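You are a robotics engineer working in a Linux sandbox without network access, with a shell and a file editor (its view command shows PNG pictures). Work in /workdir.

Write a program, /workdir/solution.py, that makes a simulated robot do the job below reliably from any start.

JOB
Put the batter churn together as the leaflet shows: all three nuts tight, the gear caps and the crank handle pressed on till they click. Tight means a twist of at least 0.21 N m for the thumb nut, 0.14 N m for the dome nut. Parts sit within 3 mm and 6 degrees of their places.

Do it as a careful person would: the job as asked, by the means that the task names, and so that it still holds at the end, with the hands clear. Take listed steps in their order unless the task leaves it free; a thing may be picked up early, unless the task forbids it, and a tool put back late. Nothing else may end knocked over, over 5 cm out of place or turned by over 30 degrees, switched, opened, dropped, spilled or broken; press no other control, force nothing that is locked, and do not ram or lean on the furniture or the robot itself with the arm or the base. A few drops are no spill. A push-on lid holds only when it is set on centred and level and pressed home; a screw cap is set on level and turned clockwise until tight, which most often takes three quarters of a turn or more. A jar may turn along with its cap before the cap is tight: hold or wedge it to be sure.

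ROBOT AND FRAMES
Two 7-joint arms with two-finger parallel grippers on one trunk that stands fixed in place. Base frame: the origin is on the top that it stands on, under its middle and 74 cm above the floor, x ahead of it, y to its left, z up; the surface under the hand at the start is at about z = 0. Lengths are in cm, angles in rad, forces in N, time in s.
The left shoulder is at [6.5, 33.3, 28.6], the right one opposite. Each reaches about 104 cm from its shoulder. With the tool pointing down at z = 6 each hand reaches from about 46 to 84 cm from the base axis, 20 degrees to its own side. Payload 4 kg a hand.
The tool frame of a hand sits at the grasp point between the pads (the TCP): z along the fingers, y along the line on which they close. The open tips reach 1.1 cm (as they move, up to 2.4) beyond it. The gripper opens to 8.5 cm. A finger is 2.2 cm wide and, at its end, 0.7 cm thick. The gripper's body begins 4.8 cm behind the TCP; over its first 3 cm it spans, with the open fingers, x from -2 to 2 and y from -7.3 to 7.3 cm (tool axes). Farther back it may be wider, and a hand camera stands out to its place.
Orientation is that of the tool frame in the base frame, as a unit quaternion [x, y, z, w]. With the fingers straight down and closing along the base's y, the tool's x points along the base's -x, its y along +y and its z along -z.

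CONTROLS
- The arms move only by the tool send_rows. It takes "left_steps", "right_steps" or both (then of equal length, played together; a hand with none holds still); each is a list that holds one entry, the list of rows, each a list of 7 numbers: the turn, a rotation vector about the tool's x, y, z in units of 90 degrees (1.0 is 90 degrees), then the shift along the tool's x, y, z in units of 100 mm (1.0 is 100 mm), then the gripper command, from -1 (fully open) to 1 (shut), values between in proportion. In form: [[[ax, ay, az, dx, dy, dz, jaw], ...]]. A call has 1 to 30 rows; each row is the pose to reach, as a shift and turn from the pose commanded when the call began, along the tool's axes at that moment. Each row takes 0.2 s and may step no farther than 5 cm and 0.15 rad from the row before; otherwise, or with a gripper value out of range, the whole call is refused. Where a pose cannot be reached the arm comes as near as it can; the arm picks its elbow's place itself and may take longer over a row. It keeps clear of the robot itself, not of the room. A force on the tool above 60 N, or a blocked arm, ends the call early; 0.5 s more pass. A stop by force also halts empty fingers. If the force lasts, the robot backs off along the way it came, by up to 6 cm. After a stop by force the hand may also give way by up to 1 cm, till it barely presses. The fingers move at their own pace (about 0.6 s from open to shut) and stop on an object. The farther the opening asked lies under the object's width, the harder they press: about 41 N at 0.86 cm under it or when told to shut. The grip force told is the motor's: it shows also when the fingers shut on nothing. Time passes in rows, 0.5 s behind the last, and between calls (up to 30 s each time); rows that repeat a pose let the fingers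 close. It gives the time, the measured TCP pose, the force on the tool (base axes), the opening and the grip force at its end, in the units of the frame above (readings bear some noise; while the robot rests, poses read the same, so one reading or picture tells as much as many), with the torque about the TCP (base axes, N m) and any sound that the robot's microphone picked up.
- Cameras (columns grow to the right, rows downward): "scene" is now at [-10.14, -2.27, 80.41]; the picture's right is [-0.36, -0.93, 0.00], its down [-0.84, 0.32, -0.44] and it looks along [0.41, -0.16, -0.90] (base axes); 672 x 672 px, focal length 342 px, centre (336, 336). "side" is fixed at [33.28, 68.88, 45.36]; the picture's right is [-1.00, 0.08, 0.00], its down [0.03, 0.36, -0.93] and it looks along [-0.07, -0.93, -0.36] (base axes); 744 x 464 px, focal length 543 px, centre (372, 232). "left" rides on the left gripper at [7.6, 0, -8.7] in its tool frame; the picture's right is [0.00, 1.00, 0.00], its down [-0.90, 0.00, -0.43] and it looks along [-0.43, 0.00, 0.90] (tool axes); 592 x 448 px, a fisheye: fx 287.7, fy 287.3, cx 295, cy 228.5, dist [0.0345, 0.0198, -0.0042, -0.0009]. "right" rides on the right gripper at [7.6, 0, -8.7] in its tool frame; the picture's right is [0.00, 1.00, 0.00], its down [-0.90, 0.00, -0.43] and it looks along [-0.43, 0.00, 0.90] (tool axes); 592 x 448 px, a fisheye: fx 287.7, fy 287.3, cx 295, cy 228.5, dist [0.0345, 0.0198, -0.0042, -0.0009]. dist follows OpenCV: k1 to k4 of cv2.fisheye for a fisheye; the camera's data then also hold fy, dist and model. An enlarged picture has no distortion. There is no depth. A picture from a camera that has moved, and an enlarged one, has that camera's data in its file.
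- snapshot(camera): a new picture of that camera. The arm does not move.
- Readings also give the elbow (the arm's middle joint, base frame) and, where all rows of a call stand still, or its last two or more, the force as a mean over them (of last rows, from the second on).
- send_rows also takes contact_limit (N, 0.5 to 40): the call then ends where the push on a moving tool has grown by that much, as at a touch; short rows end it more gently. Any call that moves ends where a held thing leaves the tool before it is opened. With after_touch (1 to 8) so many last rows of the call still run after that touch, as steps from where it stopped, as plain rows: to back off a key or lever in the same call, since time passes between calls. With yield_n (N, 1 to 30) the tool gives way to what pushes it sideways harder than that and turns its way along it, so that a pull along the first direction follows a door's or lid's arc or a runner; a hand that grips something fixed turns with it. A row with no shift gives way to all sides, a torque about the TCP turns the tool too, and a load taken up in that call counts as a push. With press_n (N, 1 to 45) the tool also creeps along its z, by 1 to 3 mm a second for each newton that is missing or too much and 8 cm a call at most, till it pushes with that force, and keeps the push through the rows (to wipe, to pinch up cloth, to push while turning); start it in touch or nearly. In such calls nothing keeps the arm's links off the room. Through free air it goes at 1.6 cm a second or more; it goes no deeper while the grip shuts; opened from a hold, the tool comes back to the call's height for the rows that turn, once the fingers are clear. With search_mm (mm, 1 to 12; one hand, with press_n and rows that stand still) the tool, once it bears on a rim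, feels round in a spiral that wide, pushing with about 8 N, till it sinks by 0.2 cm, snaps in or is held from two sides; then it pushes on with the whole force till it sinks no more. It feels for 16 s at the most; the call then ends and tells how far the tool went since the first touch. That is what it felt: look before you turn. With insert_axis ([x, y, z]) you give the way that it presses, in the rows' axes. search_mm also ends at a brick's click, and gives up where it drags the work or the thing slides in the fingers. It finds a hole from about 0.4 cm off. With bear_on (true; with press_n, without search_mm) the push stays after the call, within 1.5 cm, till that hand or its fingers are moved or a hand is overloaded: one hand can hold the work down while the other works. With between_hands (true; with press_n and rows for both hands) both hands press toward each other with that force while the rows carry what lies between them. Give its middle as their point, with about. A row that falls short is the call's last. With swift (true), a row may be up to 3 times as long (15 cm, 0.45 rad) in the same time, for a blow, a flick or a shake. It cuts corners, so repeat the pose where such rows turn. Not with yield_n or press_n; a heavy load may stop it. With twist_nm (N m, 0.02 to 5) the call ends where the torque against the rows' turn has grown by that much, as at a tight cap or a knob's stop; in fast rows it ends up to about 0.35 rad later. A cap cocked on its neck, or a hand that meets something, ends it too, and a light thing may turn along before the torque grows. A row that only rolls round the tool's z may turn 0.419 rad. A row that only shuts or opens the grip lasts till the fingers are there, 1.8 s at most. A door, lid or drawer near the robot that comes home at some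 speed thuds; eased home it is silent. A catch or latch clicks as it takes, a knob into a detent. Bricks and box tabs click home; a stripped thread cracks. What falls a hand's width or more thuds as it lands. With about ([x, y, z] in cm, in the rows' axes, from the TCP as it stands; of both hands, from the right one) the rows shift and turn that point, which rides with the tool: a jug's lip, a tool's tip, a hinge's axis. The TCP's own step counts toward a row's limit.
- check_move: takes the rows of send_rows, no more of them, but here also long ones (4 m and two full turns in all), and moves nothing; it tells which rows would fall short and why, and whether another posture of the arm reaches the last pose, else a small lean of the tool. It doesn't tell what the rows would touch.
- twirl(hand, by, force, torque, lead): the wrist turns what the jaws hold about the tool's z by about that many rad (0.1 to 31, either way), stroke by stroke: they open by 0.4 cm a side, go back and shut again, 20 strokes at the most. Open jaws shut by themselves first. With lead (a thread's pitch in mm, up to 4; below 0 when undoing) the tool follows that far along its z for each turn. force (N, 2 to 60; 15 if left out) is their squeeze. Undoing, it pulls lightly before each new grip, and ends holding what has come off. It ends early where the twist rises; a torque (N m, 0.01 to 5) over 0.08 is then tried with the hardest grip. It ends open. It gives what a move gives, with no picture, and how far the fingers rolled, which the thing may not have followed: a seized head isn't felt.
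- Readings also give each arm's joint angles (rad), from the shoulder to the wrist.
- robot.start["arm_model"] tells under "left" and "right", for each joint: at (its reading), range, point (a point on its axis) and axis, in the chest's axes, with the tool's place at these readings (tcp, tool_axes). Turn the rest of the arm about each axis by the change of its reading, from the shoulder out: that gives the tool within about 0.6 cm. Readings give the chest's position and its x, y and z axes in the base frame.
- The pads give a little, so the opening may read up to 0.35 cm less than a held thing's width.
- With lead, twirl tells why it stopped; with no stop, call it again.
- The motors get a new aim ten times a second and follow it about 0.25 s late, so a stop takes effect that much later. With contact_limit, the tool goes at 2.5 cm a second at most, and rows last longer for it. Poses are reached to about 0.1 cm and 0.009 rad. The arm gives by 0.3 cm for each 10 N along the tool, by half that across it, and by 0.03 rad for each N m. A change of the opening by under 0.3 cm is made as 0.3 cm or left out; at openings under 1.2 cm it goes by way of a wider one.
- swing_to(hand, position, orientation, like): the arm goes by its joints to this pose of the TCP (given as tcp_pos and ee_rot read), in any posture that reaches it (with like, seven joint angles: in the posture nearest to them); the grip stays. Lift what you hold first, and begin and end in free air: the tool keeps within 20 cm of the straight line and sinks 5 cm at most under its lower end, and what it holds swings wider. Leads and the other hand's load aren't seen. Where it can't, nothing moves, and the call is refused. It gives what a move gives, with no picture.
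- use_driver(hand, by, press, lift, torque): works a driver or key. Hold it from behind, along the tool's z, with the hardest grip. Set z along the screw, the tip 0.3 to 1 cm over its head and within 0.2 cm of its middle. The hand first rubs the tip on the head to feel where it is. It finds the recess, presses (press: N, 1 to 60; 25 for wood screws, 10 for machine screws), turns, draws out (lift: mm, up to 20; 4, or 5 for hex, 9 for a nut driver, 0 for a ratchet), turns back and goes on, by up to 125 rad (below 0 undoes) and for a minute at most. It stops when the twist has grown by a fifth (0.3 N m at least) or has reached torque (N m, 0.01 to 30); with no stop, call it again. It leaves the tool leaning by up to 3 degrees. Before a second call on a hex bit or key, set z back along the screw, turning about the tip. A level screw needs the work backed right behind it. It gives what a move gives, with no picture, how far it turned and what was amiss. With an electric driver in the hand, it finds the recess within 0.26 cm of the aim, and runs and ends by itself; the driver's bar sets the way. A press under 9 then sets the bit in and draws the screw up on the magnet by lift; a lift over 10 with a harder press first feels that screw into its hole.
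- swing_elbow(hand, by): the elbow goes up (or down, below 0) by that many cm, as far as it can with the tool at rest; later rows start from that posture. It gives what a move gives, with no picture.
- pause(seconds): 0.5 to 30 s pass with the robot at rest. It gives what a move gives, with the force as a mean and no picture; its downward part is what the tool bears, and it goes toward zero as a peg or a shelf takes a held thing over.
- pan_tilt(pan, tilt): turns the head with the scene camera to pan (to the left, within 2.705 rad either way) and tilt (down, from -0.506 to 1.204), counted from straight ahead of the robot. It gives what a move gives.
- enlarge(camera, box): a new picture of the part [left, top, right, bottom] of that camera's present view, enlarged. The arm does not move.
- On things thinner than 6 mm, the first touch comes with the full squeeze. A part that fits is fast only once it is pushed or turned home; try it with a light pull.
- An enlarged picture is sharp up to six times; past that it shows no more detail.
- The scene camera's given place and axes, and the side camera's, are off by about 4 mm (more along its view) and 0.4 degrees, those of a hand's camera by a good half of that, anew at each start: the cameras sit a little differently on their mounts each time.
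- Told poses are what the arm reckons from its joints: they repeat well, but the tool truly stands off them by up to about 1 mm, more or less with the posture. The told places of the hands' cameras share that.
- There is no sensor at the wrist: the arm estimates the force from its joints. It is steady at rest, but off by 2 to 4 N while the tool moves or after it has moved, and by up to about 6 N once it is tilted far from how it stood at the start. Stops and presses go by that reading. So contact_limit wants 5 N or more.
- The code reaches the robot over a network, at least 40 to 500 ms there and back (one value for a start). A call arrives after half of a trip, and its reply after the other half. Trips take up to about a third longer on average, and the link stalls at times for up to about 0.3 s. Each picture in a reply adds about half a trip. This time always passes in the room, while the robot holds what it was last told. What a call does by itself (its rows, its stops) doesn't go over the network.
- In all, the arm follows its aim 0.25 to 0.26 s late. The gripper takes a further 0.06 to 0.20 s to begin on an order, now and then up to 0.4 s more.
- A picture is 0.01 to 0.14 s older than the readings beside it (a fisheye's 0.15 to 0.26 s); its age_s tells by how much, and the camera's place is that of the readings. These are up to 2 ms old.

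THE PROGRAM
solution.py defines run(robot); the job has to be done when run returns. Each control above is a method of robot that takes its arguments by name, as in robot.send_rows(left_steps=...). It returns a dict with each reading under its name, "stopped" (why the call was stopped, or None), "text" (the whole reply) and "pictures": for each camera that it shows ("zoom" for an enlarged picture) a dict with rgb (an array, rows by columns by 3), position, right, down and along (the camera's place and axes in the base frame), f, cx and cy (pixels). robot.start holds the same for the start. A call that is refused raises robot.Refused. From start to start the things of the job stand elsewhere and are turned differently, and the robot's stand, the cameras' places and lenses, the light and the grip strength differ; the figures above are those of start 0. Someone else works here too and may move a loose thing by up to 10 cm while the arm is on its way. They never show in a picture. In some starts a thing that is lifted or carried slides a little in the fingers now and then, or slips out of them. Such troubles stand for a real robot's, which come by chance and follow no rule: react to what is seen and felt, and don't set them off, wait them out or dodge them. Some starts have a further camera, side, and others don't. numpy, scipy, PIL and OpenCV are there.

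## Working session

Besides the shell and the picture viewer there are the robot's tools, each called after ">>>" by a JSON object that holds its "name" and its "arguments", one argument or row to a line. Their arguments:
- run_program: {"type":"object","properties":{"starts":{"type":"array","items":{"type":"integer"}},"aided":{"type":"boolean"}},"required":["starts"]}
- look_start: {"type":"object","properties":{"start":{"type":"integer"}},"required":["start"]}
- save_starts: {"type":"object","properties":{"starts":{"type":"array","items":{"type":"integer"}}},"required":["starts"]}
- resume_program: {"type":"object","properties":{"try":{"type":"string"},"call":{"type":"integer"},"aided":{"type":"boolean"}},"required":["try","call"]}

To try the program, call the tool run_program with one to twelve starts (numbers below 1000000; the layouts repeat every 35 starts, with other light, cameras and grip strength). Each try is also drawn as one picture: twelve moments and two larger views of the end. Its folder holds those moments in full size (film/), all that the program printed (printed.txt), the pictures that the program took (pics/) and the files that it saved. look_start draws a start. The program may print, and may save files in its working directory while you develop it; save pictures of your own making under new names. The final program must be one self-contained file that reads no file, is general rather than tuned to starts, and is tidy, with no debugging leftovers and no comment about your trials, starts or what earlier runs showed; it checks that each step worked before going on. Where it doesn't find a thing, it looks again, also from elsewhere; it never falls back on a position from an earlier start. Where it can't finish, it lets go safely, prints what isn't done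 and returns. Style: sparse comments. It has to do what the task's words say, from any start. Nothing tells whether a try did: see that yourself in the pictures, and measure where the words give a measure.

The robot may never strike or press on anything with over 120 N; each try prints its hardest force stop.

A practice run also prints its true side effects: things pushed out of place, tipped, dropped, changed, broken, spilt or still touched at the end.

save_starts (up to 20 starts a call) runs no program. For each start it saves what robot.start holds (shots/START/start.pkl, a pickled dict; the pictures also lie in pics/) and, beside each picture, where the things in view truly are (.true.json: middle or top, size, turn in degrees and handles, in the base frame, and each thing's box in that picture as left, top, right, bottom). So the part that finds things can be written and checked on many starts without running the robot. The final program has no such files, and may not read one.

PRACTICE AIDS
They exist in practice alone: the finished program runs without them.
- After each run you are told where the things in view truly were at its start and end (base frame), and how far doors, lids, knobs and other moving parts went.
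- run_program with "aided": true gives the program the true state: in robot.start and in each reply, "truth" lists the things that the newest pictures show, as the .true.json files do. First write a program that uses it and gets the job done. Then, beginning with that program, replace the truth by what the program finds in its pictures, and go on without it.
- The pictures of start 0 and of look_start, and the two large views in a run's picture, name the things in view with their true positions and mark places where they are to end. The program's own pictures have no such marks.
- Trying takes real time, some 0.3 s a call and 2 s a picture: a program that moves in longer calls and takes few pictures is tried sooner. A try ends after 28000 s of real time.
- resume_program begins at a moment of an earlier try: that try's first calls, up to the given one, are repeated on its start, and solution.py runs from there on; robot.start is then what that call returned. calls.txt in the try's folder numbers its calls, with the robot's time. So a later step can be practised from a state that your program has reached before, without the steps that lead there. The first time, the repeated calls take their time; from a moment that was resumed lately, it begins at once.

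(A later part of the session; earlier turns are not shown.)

>>> {"name": "run_program", "arguments": {
  "starts": [45,48,36,37,41,53,84,81,79,89,73,74],
  "aided": true
}}

```text
start 45: the program ran to its end; ended at 3283 s after 1151 calls; force stops 0; side effects: none; picture: runs/027_start45/film.png
truly, at the start (base frame, cm): churn foot middle [31.1, -17.6, 6.3], turned 47.0 degrees; steel mixing bowl middle [35.7, 18.3, 3.8], turned 90.0 degrees; churn bridge middle [15.5, 19.0, 5.2], turned 87.0 degrees; wire beater middle [53.9, -62.5, 1.8], turned -18.0 degrees; bowl wiper middle [44.0, -58.3, 5.3], turned -80.0 degrees; small gear middle [17.8, -44.6, 1.3], turned -80.0 degrees; wire beater middle [42.9, -52.2, 6.6], turned -80.0 degrees; bowl wiper middle [45.0, -63.7, 5.3], turned -80.0 degrees; small gear middle [18.7, -50.1, 1.3], turned -80.0 degrees; large gear middle [27.9, -54.5, 2.7], turned -80.0 degrees; crank arm middle [27.2, -63.7, 1.7], turned -80.0 degrees; gear cap middle [23.0, -43.7, 1.1], turned -80.0 degrees; thumb nut middle [19.7, -55.6, 1.0], turned -80.0 degrees; gear cap middle [23.9, -48.6, 1.1], turned -80.0 degrees; thumb nut middle [20.7, -61.4, 1.0], turned -80.0 degrees; crank handle middle [21.7, -66.9, 2.2], turned -80.0 degrees
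truly, at the end (base frame, cm): churn foot middle [31.1, -17.6, 6.3], turned 47.0 degrees; steel mixing bowl middle [31.1, -17.7, 5.2], turned 74.0 degrees; churn bridge middle [31.2, -17.6, 13.9], turned 47.0 degrees; wire beater middle [28.9, -20.1, 8.5], turned -93.0 degrees; bowl wiper middle [35.4, -13.0, 8.9], turned 47.0 degrees; small gear middle [28.9, -20.0, 13.0], turned -94.0 degrees; wire beater middle [33.6, -15.1, 8.5], turned 1.0 degrees; bowl wiper middle [26.9, -22.2, 8.9], turned 48.0 degrees; small gear middle [33.6, -15.1, 13.0], turned 1.0 degrees; large gear middle [31.2, -17.6, 14.4], turned -40.0 degrees; crank arm middle [32.9, -15.7, 16.7], turned 50.0 degrees; gear cap middle [33.6, -15.1, 14.6], turned -24.0 degrees; thumb nut middle [38.5, -9.7, 12.0], turned -52.0 degrees; gear cap middle [28.9, -20.1, 14.6], turned -143.0 degrees; thumb nut middle [23.8, -25.5, 12.0], turned -129.0 degrees; crank handle middle [35.1, -13.2, 18.1], turned -4.0 degrees
Trouble: the wiper has slipped out of the fingers
Trouble: the wiper does not sit in its place
Trouble: the beater has slipped out of the fingers
Trouble: the gear cap has slipped out of the fingers
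Trouble: the crank arm is not where it was
Trouble: the crank arm has slipped out of the fingers
Trouble: the crank arm had to be put down
Trouble: the dome nut has slipped out of the fingers
The churn is assembled.

start 48: the program ran to its end; ended at 3361 s after 1153 calls; force stops 0; side effects: none; picture: runs/027_start48/film.png
truly, at the start (base frame, cm): churn foot middle [36.8, 7.4, 6.3], turned 174.0 degrees; steel mixing bowl middle [42.4, 44.8, 3.8], turned -77.0 degrees; churn bridge middle [19.5, 34.6, 4.4], turned 63.0 degrees; wire beater middle [44.0, -42.2, 1.6], turned -104.0 degrees; bowl wiper middle [45.4, -21.4, 5.3], turned -93.0 degrees; small gear middle [25.5, -6.9, 1.3], turned -91.0 degrees; wire beater middle [60.5, -19.8, 1.7], turned -49.0 degrees; bowl wiper middle [45.1, -26.8, 5.3], turned -93.0 degrees; small gear middle [25.3, -12.5, 1.3], turned -91.0 degrees; large gear middle [33.5, -18.6, 2.7], turned -91.0 degrees; crank arm middle [31.0, -27.5, 1.7], turned -91.0 degrees; gear cap middle [30.8, -7.1, 1.1], turned -91.0 degrees; thumb nut middle [25.2, -18.1, 1.0], turned -91.0 degrees; gear cap middle [30.7, -12.1, 1.1], turned -91.0 degrees; thumb nut middle [25.1, -23.9, 1.0], turned -91.0 degrees; crank handle middle [25.0, -29.5, 2.2], turned -91.0 degrees
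truly, at the end (base frame, cm): churn foot middle [36.8, 7.4, 6.3], turned 174.0 degrees; steel mixing bowl middle [36.8, 7.3, 5.2], turned -121.0 degrees; churn bridge middle [36.9, 7.4, 13.9], turned 174.0 degrees; wire beater middle [33.5, 7.7, 8.5], turned -6.0 degrees; bowl wiper middle [43.2, 6.7, 8.9], turned -8.0 degrees; small gear middle [40.2, 7.0, 13.0], turned -95.0 degrees; wire beater middle [40.2, 7.0, 8.5], turned -3.0 degrees; bowl wiper middle [30.5, 8.0, 8.9], turned -6.0 degrees; small gear middle [33.4, 7.6, 13.0], turned -97.0 degrees; large gear middle [36.9, 7.4, 14.4], turned 83.0 degrees; crank arm middle [39.5, 7.2, 16.7], turned -5.0 degrees; gear cap middle [33.5, 7.7, 14.6], turned -72.0 degrees; thumb nut middle [26.1, 8.5, 12.0], turned -109.0 degrees; gear cap middle [40.2, 7.0, 14.6], turned -10.0 degrees; thumb nut middle [47.6, 6.4, 12.0], turned -92.0 degrees; crank handle middle [42.8, 7.0, 18.1], turned -27.0 degrees
Trouble: the bowl has slipped out of the fingers
Trouble: the wiper has slipped out of the fingers
Trouble: the wiper lies otherwise
Trouble: the beater has slipped out of the fingers
Trouble: the beater has something in the way of the fingers
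Trouble: the small gear has slipped out of the fingers
Trouble: the gear cap has slipped out of the fingers
Trouble: the crank arm has slipped out of the fingers
Trouble: the crank arm does not sit in its place
Trouble: the dome nut does not go home
Trouble: the dome nut does not go home
Trouble: the crank handle has slipped out of the fingers
The churn is assembled.

start 36: the program ran to its end; ended at 3413 s after 1050 calls; force stops 0; side effects: none; picture: runs/027_start36/film.png
truly, at the start (base frame, cm): churn foot middle [20.9, 15.5, 6.3], turned 88.0 degrees; steel mixing bowl middle [37.0, 41.3, 3.8], turned -93.0 degrees; churn bridge middle [12.3, 46.0, 4.0], turned -170.0 degrees; wire beater middle [39.5, 14.4, 1.8], turned 67.0 degrees; bowl wiper middle [41.9, -19.8, 5.3], turned -93.0 degrees; small gear middle [22.9, -9.0, 1.3], turned -89.0 degrees; wire beater middle [41.8, 3.1, 1.8], turned 105.0 degrees; bowl wiper middle [41.6, -25.3, 5.3], turned -93.0 degrees; small gear middle [23.0, -14.6, 1.3], turned -89.0 degrees; large gear middle [31.4, -20.4, 2.7], turned -89.0 degrees; crank arm middle [29.2, -29.4, 1.7], turned -89.0 degrees; gear cap middle [28.2, -9.0, 1.1], turned -89.0 degrees; thumb nut middle [23.1, -20.2, 1.0], turned -89.0 degrees; gear cap middle [28.3, -14.0, 1.1], turned -89.0 degrees; thumb nut middle [23.2, -26.0, 1.0], turned -89.0 degrees; crank handle middle [23.2, -31.6, 2.2], turned -89.0 degrees
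truly, at the end (base frame, cm): churn foot middle [20.9, 15.5, 6.3], turned 88.0 degrees; steel mixing bowl middle [20.9, 15.6, 5.2], turned -169.0 degrees; churn bridge middle [21.0, 15.6, 13.9], turned 88.0 degrees; wire beater middle [21.1, 19.0, 8.5], turned -93.0 degrees; bowl wiper middle [21.3, 21.8, 8.9], turned -92.0 degrees; small gear middle [21.1, 19.0, 13.0], turned -93.0 degrees; wire beater middle [20.8, 12.1, 8.5], turned -92.0 degrees; bowl wiper middle [20.8, 9.2, 8.9], turned -95.0 degrees; small gear middle [20.8, 12.2, 13.0], turned 178.0 degrees; large gear middle [21.0, 15.6, 14.4], turned -3.0 degrees; crank arm middle [20.8, 12.9, 16.7], turned -93.0 degrees; gear cap middle [21.1, 19.0, 14.6], turned -84.0 degrees; thumb nut middle [20.5, 4.7, 12.0], turned -131.0 degrees; gear cap middle [20.8, 12.1, 14.6], turned -71.0 degrees; thumb nut middle [21.3, 26.3, 12.0], turned 19.0 degrees; crank handle middle [20.6, 9.6, 18.1], turned -95.0 degrees
Trouble: the bowl has slipped out of the fingers
Trouble: the bridge has slipped out of the fingers
Trouble: the thumb nut has slipped out of the fingers
Trouble: the wiper has slipped out of the fingers
Trouble: the small gear has slipped out of the fingers
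Trouble: the gear cap has slipped out of the fingers
Trouble: the dome nut has slipped out of the fingers
Trouble: the crank handle has slipped out of the fingers
The churn is assembled.

start 37: the program ran to its end; ended at 2721 s after 983 calls; force stops 0; side effects: none; picture: runs/027_start37/film.png
truly, at the start (base frame, cm): churn foot middle [29.5, 14.5, 6.3], turned 12.0 degrees; steel mixing bowl middle [41.5, 36.9, 3.8], turned -99.0 degrees; churn bridge middle [18.0, 40.5, 4.7], turned -77.0 degrees; wire beater middle [52.3, -16.8, 1.6], turned 145.0 degrees; bowl wiper middle [46.0, -28.1, 5.3], turned -77.0 degrees; small gear middle [24.4, -1.3, 1.3], turned -96.0 degrees; wire beater middle [46.7, -4.7, 1.8], turned -110.0 degrees; bowl wiper middle [47.2, -33.5, 5.3], turned -77.0 degrees; small gear middle [23.8, -6.9, 1.3], turned -96.0 degrees; large gear middle [31.4, -13.7, 2.7], turned -96.0 degrees; crank arm middle [28.2, -22.3, 1.7], turned -96.0 degrees; gear cap middle [29.7, -1.9, 1.1], turned -96.0 degrees; thumb nut middle [23.2, -12.5, 1.0], turned -96.0 degrees; gear cap middle [29.1, -6.9, 1.1], turned -96.0 degrees; thumb nut middle [22.6, -18.3, 1.0], turned -96.0 degrees; crank handle middle [22.0, -23.8, 2.2], turned -96.0 degrees
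truly, at the end (base frame, cm): churn foot middle [29.5, 14.5, 6.3], turned 12.0 degrees; steel mixing bowl middle [29.6, 14.5, 5.2], turned -149.0 degrees; churn bridge middle [29.5, 14.5, 13.9], turned -168.0 degrees; wire beater middle [26.2, 13.8, 8.5], turned 72.0 degrees; bowl wiper middle [23.4, 13.2, 8.9], turned -171.0 degrees; small gear middle [26.2, 13.8, 13.0], turned 162.0 degrees; wire beater middle [32.9, 15.3, 8.5], turned -79.0 degrees; bowl wiper middle [35.6, 15.9, 8.9], turned 12.0 degrees; small gear middle [32.9, 15.2, 13.0], turned -79.0 degrees; large gear middle [29.5, 14.5, 14.4], turned -78.0 degrees; crank arm middle [32.1, 15.1, 16.7], turned 12.0 degrees; gear cap middle [26.2, 13.8, 14.6], turned -59.0 degrees; thumb nut middle [19.0, 12.3, 12.0], turned -72.0 degrees; gear cap middle [32.9, 15.3, 14.6], turned -100.0 degrees; thumb nut middle [40.1, 16.8, 12.0], turned -102.0 degrees; crank handle middle [35.4, 15.8, 18.1], turned -59.0 degrees
Trouble: the wiper has slipped out of the fingers
Trouble: the beater has slipped out of the fingers
Trouble: the small gear is not where it was
Trouble: the small gear has slipped out of the fingers
Trouble: the crank arm has slipped out of the fingers
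Trouble: the dome nut has slipped out of the fingers
Trouble: the crank handle has slipped out of the fingers
The churn is assembled.

start 41: the program ran to its end; ended at 2811 s after 1027 calls; force stops 0; side effects: none; picture: runs/027_start41/film.png
truly, at the start (base frame, cm): churn foot middle [32.7, 2.0, 6.3], turned -15.0 degrees; steel mixing bowl middle [49.2, 32.1, 3.8], turned 66.0 degrees; churn bridge middle [23.7, 27.5, 5.3], turned -111.0 degrees; wire beater middle [8.9, -18.4, 1.6], turned 64.0 degrees; bowl wiper middle [40.3, -28.0, 5.3], turned -80.0 degrees; small gear middle [19.5, -16.8, 1.3], turned -97.0 degrees; wire beater middle [56.2, -27.2, 1.6], turned -40.0 degrees; bowl wiper middle [41.3, -33.4, 5.3], turned -80.0 degrees; small gear middle [18.8, -22.3, 1.3], turned -97.0 degrees; large gear middle [26.3, -29.2, 2.7], turned -97.0 degrees; crank arm middle [22.9, -37.8, 1.7], turned -97.0 degrees; gear cap middle [24.8, -17.5, 1.1], turned -97.0 degrees; thumb nut middle [18.1, -27.9, 1.0], turned -97.0 degrees; gear cap middle [24.2, -22.4, 1.1], turned -97.0 degrees; thumb nut middle [17.4, -33.6, 1.0], turned -97.0 degrees; crank handle middle [16.7, -39.2, 2.2], turned -97.0 degrees
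truly, at the end (base frame, cm): churn foot middle [32.7, 2.0, 6.3], turned -15.0 degrees; steel mixing bowl middle [32.7, 2.1, 5.2], turned 8.0 degrees; churn bridge middle [32.6, 2.0, 13.9], turned 165.0 degrees; wire beater middle [29.4, 2.9, 8.5], turned 120.0 degrees; bowl wiper middle [38.8, 0.4, 8.9], turned -12.0 degrees; small gear middle [29.4, 2.9, 13.0], turned -60.0 degrees; wire beater middle [35.9, 1.1, 8.5], turned 30.0 degrees; bowl wiper middle [26.5, 3.6, 8.9], turned -15.0 degrees; small gear middle [35.9, 1.1, 13.0], turned -60.0 degrees; large gear middle [32.7, 2.0, 14.4], turned -106.0 degrees; crank arm middle [30.2, 2.8, 16.7], turned 164.0 degrees; gear cap middle [29.4, 2.9, 14.6], turned -122.0 degrees; thumb nut middle [43.2, -0.7, 12.0], turned -148.0 degrees; gear cap middle [35.9, 1.1, 14.6], turned -77.0 degrees; thumb nut middle [22.3, 4.8, 12.0], turned 154.0 degrees; crank handle middle [27.0, 3.7, 18.1], turned 3.0 degrees
Trouble: the beater has slipped out of the fingers
Trouble: the beater has something in the way of the fingers
Trouble: the gear cap has slipped out of the fingers
Trouble: the large gear has slipped out of the fingers
Trouble: the crank arm has slipped out of the fingers
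Trouble: the crank handle has slipped out of the fingers
Trouble: the crank handle is not where it was
Trouble: the crank handle is not where it was
Trouble: the crank handle is not where it was
Trouble: the crank handle is not where it was
The churn is assembled.

start 53: the program ran to its end; ended at 4306 s after 1320 calls; force stops 0; side effects: none; picture: runs/027_start53/film.png
truly, at the start (base frame, cm): churn foot middle [33.4, -20.5, 6.3], turned -90.0 degrees; steel mixing bowl middle [42.1, 9.6, 3.8], turned -70.0 degrees; churn bridge middle [14.3, 4.9, 5.3], turned -113.0 degrees; wire beater middle [46.2, -19.6, 1.6], turned -129.0 degrees; bowl wiper middle [46.0, -54.6, 5.3], turned -90.0 degrees; small gear middle [23.1, -42.7, 1.3], turned -79.0 degrees; wire beater middle [58.9, -55.4, 1.6], turned -43.0 degrees; bowl wiper middle [45.9, -60.1, 5.3], turned -90.0 degrees; small gear middle [24.2, -48.2, 1.3], turned -79.0 degrees; large gear middle [33.5, -52.4, 2.7], turned -79.0 degrees; crank arm middle [33.0, -61.5, 1.7], turned -79.0 degrees; gear cap middle [28.3, -41.7, 1.1], turned -79.0 degrees; thumb nut middle [25.3, -53.7, 1.0], turned -79.0 degrees; gear cap middle [29.3, -46.6, 1.1], turned -79.0 degrees; thumb nut middle [26.4, -59.4, 1.0], turned -79.0 degrees; crank handle middle [27.5, -64.9, 2.2], turned -79.0 degrees
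truly, at the end (base frame, cm): churn foot middle [33.4, -20.5, 6.3], turned -90.0 degrees; steel mixing bowl middle [33.5, -20.6, 5.2], turned -77.0 degrees; churn bridge middle [33.4, -20.5, 13.9], turned 90.0 degrees; wire beater middle [33.5, -17.2, 8.5], turned 136.0 degrees; bowl wiper middle [33.5, -26.9, 8.9], turned 88.0 degrees; small gear middle [33.5, -17.2, 13.0], turned 46.0 degrees; wire beater middle [33.5, -23.9, 8.5], turned 134.0 degrees; bowl wiper middle [33.5, -14.3, 8.9], turned -90.0 degrees; small gear middle [33.4, -23.9, 13.0], turned -137.0 degrees; large gear middle [33.4, -20.6, 14.4], turned 1.0 degrees; crank arm middle [30.7, -20.6, 16.5], turned -179.0 degrees; gear cap middle [33.5, -23.9, 14.6], turned -96.0 degrees; thumb nut middle [33.4, -9.7, 12.0], turned -38.0 degrees; gear cap middle [33.5, -17.2, 14.6], turned 30.0 degrees; thumb nut middle [33.4, -31.3, 12.0], turned -67.0 degrees; crank handle middle [26.1, -65.7, 2.2], turned -82.0 degrees
Trouble: the wiper has slipped out of the fingers
Trouble: the wiper had to be put down
Trouble: the wiper does not sit in its place
Trouble: the wiper has moved
Trouble: the wiper seems to lie where no hand can take it
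Trouble: the wiper does not sit in its place
Trouble: the crank arm is not where it was
Trouble: the crank arm has slipped out of the fingers
Trouble: the crank arm lies otherwise
Trouble: the crank arm has something in the way of the fingers
Trouble: the crank arm does not sit in its place
Trouble: the crank arm does not sit in its place
Trouble: the crank arm lies otherwise
Trouble: the crank arm is not where it was
Trouble: no crank arm is to be seen
Trouble: the crank arm is not where it was
Trouble: the crank arm seems to lie where no hand can take it
Trouble: no crank arm is to be seen
Stopped, as it went wrong 12 times. Not done: crank arm, dome nut, crank handle.

start 84: the program ran to its end; ended at 3434 s after 1130 calls; force stops 0; side effects: none; picture: runs/027_start84/film.png
truly, at the start (base frame, cm): churn foot middle [30.0, 16.4, 6.3], turned 175.0 degrees; steel mixing bowl middle [38.2, 38.5, 3.8], turned -87.0 degrees; churn bridge middle [18.1, 49.3, 4.4], turned -121.0 degrees; wire beater middle [20.8, -0.2, 1.6], turned -129.0 degrees; bowl wiper middle [44.0, -26.8, 5.3], turned -95.0 degrees; small gear middle [25.4, -8.5, 1.3], turned -89.0 degrees; wire beater middle [59.0, -22.0, 1.6], turned -7.0 degrees; bowl wiper middle [43.5, -32.2, 5.3], turned -95.0 degrees; small gear middle [25.5, -14.1, 1.3], turned -89.0 degrees; large gear middle [33.9, -20.0, 2.7], turned -89.0 degrees; crank arm middle [31.6, -28.9, 1.7], turned -89.0 degrees; gear cap middle [30.7, -8.5, 1.1], turned -89.0 degrees; thumb nut middle [25.6, -19.7, 1.0], turned -89.0 degrees; gear cap middle [30.8, -13.5, 1.1], turned -89.0 degrees; thumb nut middle [25.6, -25.5, 1.0], turned -89.0 degrees; crank handle middle [25.7, -31.1, 2.2], turned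 -89.0 degrees
truly, at the end (base frame, cm): churn foot middle [30.0, 16.4, 6.3], turned 174.0 degrees; steel mixing bowl middle [29.8, 16.4, 5.2], turned -129.0 degrees; churn bridge middle [29.9, 16.5, 13.9], turned -5.0 degrees; wire beater middle [33.4, 16.1, 8.5], turned -50.0 degrees; bowl wiper middle [23.6, 17.0, 8.9], turned 173.0 degrees; small gear middle [33.4, 16.2, 13.0], turned 132.0 degrees; wire beater middle [26.6, 16.8, 8.5], turned 144.0 degrees; bowl wiper middle [36.2, 15.8, 8.9], turned 175.0 degrees; small gear middle [26.6, 16.8, 13.0], turned -126.0 degrees; large gear middle [29.9, 16.5, 14.4], turned -6.0 degrees; crank arm middle [29.6, 13.7, 16.0], turned -97.0 degrees; gear cap middle [26.6, 16.8, 14.6], turned -65.0 degrees; thumb nut middle [19.2, 17.5, 12.0], turned -33.0 degrees; gear cap middle [33.4, 16.1, 14.6], turned -61.0 degrees; thumb nut middle [40.7, 15.4, 12.0], turned -88.0 degrees; crank handle middle [25.7, -31.2, 2.2], turned -89.0 degrees
Trouble: the wiper has slipped out of the fingers
Trouble: the wiper is not where it was
Trouble: the wiper is not where it was
Trouble: the wiper is not where it was
Trouble: the small gear has slipped out of the fingers
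Trouble: the gear cap has slipped out of the fingers
Trouble: the crank arm does not sit in its place
Trouble: the crank arm has slipped out of the fingers
Trouble: the crank arm is not where it was
Trouble: the crank arm seems to lie where no hand can take it
Trouble: the crank arm lies otherwise
Trouble: the crank arm seems to lie where no hand can take it
Trouble: the crank arm is not where it was
Trouble: the crank arm has moved
Trouble: the crank arm has moved
Trouble: the crank arm has moved
Trouble: the crank arm is not where it was
Trouble: the crank arm is not where it was
Stopped, as it went wrong 12 times. Not done: crank arm, dome nut, crank handle.

start 81: the program ran to its end; ended at 2976 s after 1016 calls; force stops 0; side effects: none; picture: runs/027_start81/film.png
truly, at the start (base frame, cm): churn foot middle [25.2, 15.5, 6.3], turned -94.0 degrees; steel mixing bowl middle [34.5, 52.9, 3.8], turned -116.0 degrees; churn bridge middle [16.1, 46.3, 5.3], turned -86.0 degrees; wire beater middle [51.0, -22.9, 1.6], turned 149.0 degrees; bowl wiper middle [40.3, -14.0, 5.3], turned -83.0 degrees; small gear middle [18.9, -4.4, 1.3], turned -86.0 degrees; wire beater middle [27.8, -39.7, 1.6], turned 118.0 degrees; bowl wiper middle [41.0, -19.5, 5.3], turned -83.0 degrees; small gear middle [19.2, -10.0, 1.3], turned -86.0 degrees; large gear middle [27.9, -15.4, 2.7], turned -86.0 degrees; crank arm middle [26.1, -24.4, 1.7], turned -86.0 degrees; gear cap middle [24.2, -4.1, 1.1], turned -86.0 degrees; thumb nut middle [19.6, -15.6, 1.0], turned -86.0 degrees; gear cap middle [24.5, -9.1, 1.1], turned -86.0 degrees; thumb nut middle [19.9, -21.4, 1.0], turned -86.0 degrees; crank handle middle [20.3, -27.0, 2.2], turned -86.0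 degrees
truly, at the end (base frame, cm): churn foot middle [25.2, 15.5, 6.3], turned -94.0 degrees; steel mixing bowl middle [25.2, 15.5, 5.2], turned 156.0 degrees; churn bridge middle [25.2, 15.5, 13.9], turned -94.0 degrees; wire beater middle [25.0, 12.1, 8.5], turned -33.0 degrees; bowl wiper middle [24.7, 9.2, 8.9], turned -96.0 degrees; small gear middle [25.0, 12.1, 13.0], turned -123.0 degrees; wire beater middle [25.5, 18.9, 8.5], turned 17.0 degrees; bowl wiper middle [25.7, 21.8, 8.9], turned -93.0 degrees; small gear middle [25.5, 18.9, 13.0], turned -72.0 degrees; large gear middle [25.2, 15.5, 14.4], turned -3.0 degrees; crank arm middle [25.1, 12.9, 16.7], turned -92.0 degrees; gear cap middle [25.0, 12.1, 14.6], turned -74.0 degrees; thumb nut middle [26.0, 26.3, 12.0], turned -76.0 degrees; gear cap middle [25.5, 18.9, 14.6], turned -31.0 degrees; thumb nut middle [24.5, 4.7, 12.0], turned -132.0 degrees; crank handle middle [24.9, 9.6, 18.1], turned -82.0 degrees
Trouble: the bridge had slid to the ends of the fingers
Trouble: the wiper has slipped out of the fingers
Trouble: the gear cap has slipped out of the fingers
Trouble: the crank arm has slipped out of the fingers
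Trouble: the crank arm lies otherwise
Trouble: the crank arm has something in the way of the fingers
Trouble: the crank arm lies otherwise
Trouble: the crank arm has something in the way of the fingers
Trouble: the crank arm lies otherwise
Trouble: the crank arm has something in the way of the fingers
Trouble: the dome nut has slipped out of the fingers
Trouble: the crank handle has slipped out of the fingers
Trouble: the crank handle has shifted in the fingers
Trouble: the crank handle had to be put down
The churn is assembled.

start 79: the program ran to its end; ended at 3288 s after 1154 calls; force stops 0; side effects: none; picture: runs/027_start79/film.png
truly, at the start (base frame, cm): churn foot middle [30.1, -18.8, 6.3], turned -98.0 degrees; steel mixing bowl middle [42.9, 6.8, 3.8], turned -88.0 degrees; churn bridge middle [17.0, 14.5, 4.8], turned -106.0 degrees; wire beater middle [48.3, -33.1, 1.6], turned -142.0 degrees; bowl wiper middle [41.1, -55.8, 5.3], turned -72.0 degrees; small gear middle [17.7, -40.4, 1.3], turned -88.0 degrees; wire beater middle [55.0, -47.8, 1.8], turned -93.0 degrees; bowl wiper middle [42.8, -61.1, 5.3], turned -72.0 degrees; small gear middle [17.9, -46.0, 1.3], turned -88.0 degrees; large gear middle [26.4, -51.6, 2.7], turned -88.0 degrees; crank arm middle [24.3, -60.6, 1.7], turned -88.0 degrees; gear cap middle [23.0, -40.2, 1.1], turned -88.0 degrees; thumb nut middle [18.0, -51.6, 1.0], turned -88.0 degrees; gear cap middle [23.1, -45.2, 1.1], turned -88.0 degrees; thumb nut middle [18.2, -57.4, 1.0], turned -88.0 degrees; crank handle middle [18.4, -63.0, 2.2], turned -88.0 degrees
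truly, at the end (base frame, cm): churn foot middle [30.0, -18.7, 6.3], turned -97.0 degrees; steel mixing bowl middle [30.0, -18.7, 5.2], turned -125.0 degrees; churn bridge middle [30.1, -18.7, 13.9], turned 82.0 degrees; wire beater middle [29.6, -22.0, 8.5], turned 22.0 degrees; bowl wiper middle [31.0, -12.4, 8.9], turned 83.0 degrees; small gear middle [30.5, -15.3, 13.0], turned 85.0 degrees; wire beater middle [30.5, -15.3, 8.5], turned -6.0 degrees; bowl wiper middle [29.3, -25.0, 8.9], turned -96.0 degrees; small gear middle [29.6, -22.0, 13.0], turned -69.0 degrees; large gear middle [30.1, -18.7, 14.4], turned -11.0 degrees; crank arm middle [30.4, -16.1, 16.7], turned 82.0 degrees; gear cap middle [29.6, -22.0, 14.6], turned -107.0 degrees; thumb nut middle [28.6, -29.4, 12.0], turned -108.0 degrees; gear cap middle [30.5, -15.3, 14.6], turned -35.0 degrees; thumb nut middle [31.4, -8.0, 12.0], turned -9.0 degrees; crank handle middle [30.9, -12.8, 18.1], turned 47.0 degrees
Trouble: the bridge has slipped out of the fingers
Trouble: the thumb nut has slipped out of the fingers
Trouble: the wiper has slipped out of the fingers
Trouble: the small gear has slipped out of the fingers
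Trouble: the small gear had to be put down
Trouble: the crank arm has slipped out of the fingers
Trouble: the dome nut has slipped out of the fingers
Trouble: the dome nut lies otherwise
The churn is assembled.

start 89: the program ran to its end; ended at 2693 s after 951 calls; force stops 0; side effects: none; picture: runs/027_start89/film.png
truly, at the start (base frame, cm): churn foot middle [23.6, -17.8, 6.3], turned 173.0 degrees; steel mixing bowl middle [33.7, 6.9, 3.8], turned -103.0 degrees; churn bridge middle [12.2, 12.2, 4.6], turned -107.0 degrees; wire beater middle [49.2, -70.2, 1.6], turned -41.0 degrees; bowl wiper middle [46.4, -54.0, 5.3], turned -90.0 degrees; small gear middle [26.3, -42.6, 1.3], turned -107.0 degrees; wire beater middle [58.3, -54.1, 1.6], turned 42.0 degrees; bowl wiper middle [46.4, -59.5, 5.3], turned -90.0 degrees; small gear middle [24.6, -47.9, 1.3], turned -107.0 degrees; large gear middle [30.8, -56.0, 2.7], turned -107.0 degrees; crank arm middle [26.0, -63.8, 1.7], turned -107.0 degrees; gear cap middle [31.4, -44.2, 1.1], turned -107.0 degrees; thumb nut middle [23.0, -53.3, 1.0], turned -107.0 degrees; gear cap middle [29.9, -48.9, 1.1], turned -107.0 degrees; thumb nut middle [21.2, -58.8, 1.0], turned -107.0 degrees; crank handle middle [19.6, -64.2, 2.2], turned -107.0 degrees
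truly, at the end (base frame, cm): churn foot middle [23.6, -17.8, 6.3], turned 173.0 degrees; steel mixing bowl middle [23.5, -17.7, 5.2], turned -141.0 degrees; churn bridge middle [23.6, -17.8, 13.9], turned 173.0 degrees; wire beater middle [27.0, -18.2, 8.5], turned -143.0 degrees; bowl wiper middle [17.3, -17.1, 8.9], turned -6.0 degrees; small gear middle [20.2, -17.5, 13.0], turned -142.0 degrees; wire beater middle [20.2, -17.5, 8.5], turned 38.0 degrees; bowl wiper middle [29.8, -18.6, 8.9], turned -5.0 degrees; small gear middle [27.0, -18.2, 13.0], turned -52.0 degrees; large gear middle [23.5, -17.8, 14.4], turned 175.0 degrees; crank arm middle [26.1, -18.1, 16.7], turned -5.0 degrees; gear cap middle [20.2, -17.5, 14.6], turned -127.0 degrees; thumb nut middle [34.3, -19.0, 12.0], turned -77.0 degrees; gear cap middle [27.0, -18.2, 14.6], turned -45.0 degrees; thumb nut middle [12.9, -16.5, 12.0], turned -60.0 degrees; crank handle middle [29.4, -18.4, 18.1], turned -10.0 degrees
Trouble: the bridge is not where it was
Trouble: the bridge has slipped out of the fingers
Trouble: the gear cap has slipped out of the fingers
Trouble: the crank arm has slipped out of the fingers
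Trouble: the crank handle is not where it was
Trouble: the crank handle is not where it was
Trouble: the crank handle is not where it was
Trouble: the crank handle is not where it was
The churn is assembled.

start 73: the program ran to its end; ended at 3109 s after 1163 calls; force stops 0; side effects: none; picture: runs/027_start73/film.png
truly, at the start (base frame, cm): churn foot middle [35.7, -18.8, 6.3], turned -122.0 degrees; steel mixing bowl middle [46.2, 13.1, 3.8], turned 100.0 degrees; churn bridge middle [17.4, 13.5, 4.1], turned -50.0 degrees; wire beater middle [46.4, -40.7, 6.6], turned -90.0 degrees; bowl wiper middle [46.4, -54.0, 5.3], turned -90.0 degrees; small gear middle [21.9, -45.8, 1.3], turned -74.0 degrees; wire beater middle [60.1, -56.1, 1.6], turned 175.0 degrees; bowl wiper middle [46.4, -59.5, 5.3], turned -90.0 degrees; small gear middle [23.5, -51.2, 1.3], turned -74.0 degrees; large gear middle [33.1, -54.6, 2.7], turned -74.0 degrees; crank arm middle [33.3, -63.8, 1.7], turned -74.0 degrees; gear cap middle [27.0, -44.4, 1.1], turned -74.0 degrees; thumb nut middle [25.0, -56.6, 1.0], turned -74.0 degrees; gear cap middle [28.4, -49.2, 1.1], turned -74.0 degrees; thumb nut middle [26.6, -62.2, 1.0], turned -74.0 degrees; crank handle middle [28.1, -67.6, 2.2], turned -74.0 degrees
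truly, at the end (base frame, cm): churn foot middle [35.7, -18.8, 6.3], turned -122.0 degrees; steel mixing bowl middle [35.8, -19.0, 5.2], turned 101.0 degrees; churn bridge middle [35.8, -18.8, 13.9], turned -122.0 degrees; wire beater middle [37.6, -16.0, 8.5], turned -24.0 degrees; bowl wiper middle [39.1, -13.5, 8.9], turned 58.0 degrees; small gear middle [34.0, -21.6, 13.0], turned -155.0 degrees; wire beater middle [33.9, -21.6, 8.5], turned -155.0 degrees; bowl wiper middle [32.4, -24.1, 8.9], turned 58.0 degrees; small gear middle [37.6, -16.0, 13.0], turned -22.0 degrees; large gear middle [35.7, -18.8, 14.4], turned 144.0 degrees; crank arm middle [37.1, -16.6, 16.7], turned 57.0 degrees; gear cap middle [37.6, -16.0, 14.6], turned -126.0 degrees; thumb nut middle [41.5, -9.7, 12.0], turned -42.0 degrees; gear cap middle [33.9, -21.6, 14.6], turned -3.0 degrees; thumb nut middle [30.0, -28.0, 12.0], turned -57.0 degrees; crank handle middle [38.9, -13.8, 18.1], turned 94.0 degrees
Trouble: the beater has moved
Trouble: the beater has slipped out of the fingers
Trouble: the gear cap has slipped out of the fingers
Trouble: the crank arm has slipped out of the fingers
Trouble: the crank arm has slipped out of the fingers
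Trouble: the crank handle is not where it was
Trouble: the crank handle has slipped out of the fingers
Trouble: the crank handle does not go home
Trouble: the crank handle has moved
Trouble: the crank handle lies otherwise
The churn is assembled.

start 74: the program ran to its end; ended at 2962 s after 1068 calls; force stops 0; side effects: none; picture: runs/027_start74/film.png
truly, at the start (base frame, cm): churn foot middle [26.5, 6.7, 6.3], turned 11.0 degrees; steel mixing bowl middle [44.6, 44.7, 3.8], turned -69.0 degrees; churn bridge middle [21.1, 33.0, 3.7], turned 88.0 degrees; wire beater middle [48.1, 22.8, 1.8], turned 127.0 degrees; bowl wiper middle [45.3, -29.3, 5.3], turned -90.0 degrees; small gear middle [24.7, -13.0, 1.3], turned -102.0 degrees; wire beater middle [59.9, -21.6, 1.6], turned 161.0 degrees; bowl wiper middle [45.3, -34.8, 5.3], turned -90.0 degrees; small gear middle [23.5, -18.4, 1.3], turned -102.0 degrees; large gear middle [30.5, -25.9, 2.7], turned -102.0 degrees; crank arm middle [26.4, -34.2, 1.7], turned -102.0 degrees; gear cap middle [29.9, -14.0, 1.1], turned -102.0 degrees; thumb nut middle [22.4, -23.9, 1.0], turned -102.0 degrees; gear cap middle [28.8, -18.9, 1.1], turned -102.0 degrees; thumb nut middle [21.2, -29.6, 1.0], turned -102.0 degrees; crank handle middle [20.1, -35.1, 2.2], turned -102.0 degrees
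truly, at the end (base frame, cm): churn foot middle [26.5, 6.7, 6.3], turned 11.0 degrees; steel mixing bowl middle [26.6, 6.7, 5.2], turned -135.0 degrees; churn bridge middle [26.4, 6.6, 13.9], turned 11.0 degrees; wire beater middle [29.8, 7.2, 8.5], turned -167.0 degrees; bowl wiper middle [32.6, 7.7, 8.9], turned -169.0 degrees; small gear middle [29.8, 7.2, 13.0], turned -167.0 degrees; wire beater middle [23.0, 6.0, 8.5], turned 155.0 degrees; bowl wiper middle [20.2, 5.4, 8.9], turned 11.0 degrees; small gear middle [23.0, 6.1, 13.0], turned -115.0 degrees; large gear middle [26.5, 6.6, 14.4], turned -79.0 degrees; crank arm middle [23.9, 6.2, 16.7], turned -169.0 degrees; gear cap middle [23.0, 6.0, 14.6], turned -70.0 degrees; thumb nut middle [37.1, 8.7, 12.0], turned -59.0 degrees; gear cap middle [29.8, 7.2, 14.6], turned -62.0 degrees; thumb nut middle [15.9, 4.7, 12.0], turned -123.0 degrees; crank handle middle [20.6, 5.6, 18.1], turned -110.0 degrees
Trouble: the bridge had slid to the ends of the fingers
Trouble: the bridge is not where it was
Trouble: the small gear has slipped out of the fingers
Trouble: the gear cap has slipped out of the fingers
Trouble: the crank arm does not sit in its place
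Trouble: the dome nut has slipped out of the fingers
Trouble: the crank handle has slipped out of the fingers
The churn is assembled.
```

```bash
cd /workdir; ls; ls src; wc -c src/*; cat ev.sh fl.sh ex.sh build.sh; ls runs | tail -30
```

```text
__pycache__
beaters.pkl
build.sh
d1.py
d2.py
d3.py
d4.py
d5.py
d6.py
e1.py
e10.py
e2.py
e3.py
e4.py
e5.py
e6.py
e7.py
e8.py
e9.py
ed.py
ev.sh
ex.sh
fl.sh
g1.py
g10.py
g11.py
g12.py
g13.py
g14.py
g15.py
g2.py
g3.py
g4.py
g5.py
g6.py
g7.py
g8.py
g9.py
h1.py
lg.sh
lib.py
m1.py
m2.py
m3.py
mont.py
o1.py
o1.txt
o2.py
o2.txt
o3.py
off.py
p1.py
p10.py
p2.py
p3.py
p4.py
p5.py
p6.py
p7.py
p8.py
p9.py
pics
runs
shots
solution.py
src
src_bak1
src_bak2
src_bak3
src_bak4
src_bak5
start0
t1.py
tr.py
v1.py
x_wind.py
a_geometry.py
b_shapes.py
c_vision.py
d_arm.py
e_world.py
f_plan.py
g_robot.py
h_job.py
i_run.py
x_chaos.py
x_drop.py
x_job.py
x_job0.py
x_lib.py
x_test.py
z_debug.py
  2137 src/a_geometry.py
 15177 src/b_shapes.py
 14348 src/c_vision.py
  9299 src/d_arm.py
 21408 src/e_world.py
  7388 src/f_plan.py
  9082 src/g_robot.py
 26739 src/h_job.py
  8976 src/i_run.py
   964 src/x_chaos.py
  2738 src/x_drop.py
  2000 src/x_job.py
  2000 src/x_job0.py
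  4252 src/x_lib.py
   638 src/x_test.py
  6831 src/z_debug.py
133977 total
# events only
for r in "$@"; do echo "== $r"; grep -v '^  small\|^  large\|^vantage\|#settle' /workdir/runs/$r/log.txt | awk '/^=====/{h=$0; next} /^TRUTH|^SLIDE|^TROUBLE|REFUSED|thud|leant|crack|left the|^retrack|^searched|Error|^  File|^real/{ if(h!=""){print h; h=""}; print}' | grep -v '^TRUTH [0-9]* \(thumb\|dome\) nut \[\([^,]*, [^,]*\),.*-> \[\2,' | sed 's/  */ /g; s/\[ /[/g; s/ \]/]/g' | cut -c1-${W:-150}; done
# fl.sh RUN PATTERN N
awk -v p="$2" '$0~p{b=1} b&&/^=====|^TROUBLE|^ FOUND|^TRUTH|^far|^near|^grip|^held|^LEFT|^SLIDE|^seat|^lowered|^searched|^confirm|^drag/' /workdir/runs/$1/log.txt | sed 's/  */ /g; s/\[ /[/g; s/ grip \[.*//; s/\b0\././g; s/, /,/g' | cut -c1-${W:-120} | head -$3
# ex.sh RUN PATTERN BEFORE AFTER [nth] [width]
n=$(grep -n "$2" /workdir/runs/$1/log.txt | sed -n "${5:-1}p" | cut -d: -f1)
sed -n "$((n-$3)),$((n+$4))p" /workdir/runs/$1/log.txt | grep -v '^  small\|^ R \|#settle' | sed "s/  */ /g; s/\[ /[/g; s/ \]/]/g; s/{'contact_limit': \([0-9]*\)}/cl\1/; s/, /,/g; s/ send_//" | cut -c1-${6:-130}
cd /workdir; cat src/[a-i]_*.py "$@" src/z_debug.py > solution.py; python -c "import ast;ast.parse(open('solution.py').read())"
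025_start42
025_start45
025_start47
025_start48
025_start50
025_start53
026_start70
026_start73
026_start74
026_start75
026_start78
026_start79
026_start81
026_start83
026_start84
026_start86
026_start87
026_start89
027_start36
027_start37
027_start41
027_start45
027_start48
027_start53
027_start73
027_start74
027_start79
027_start81
027_start84
027_start89
```

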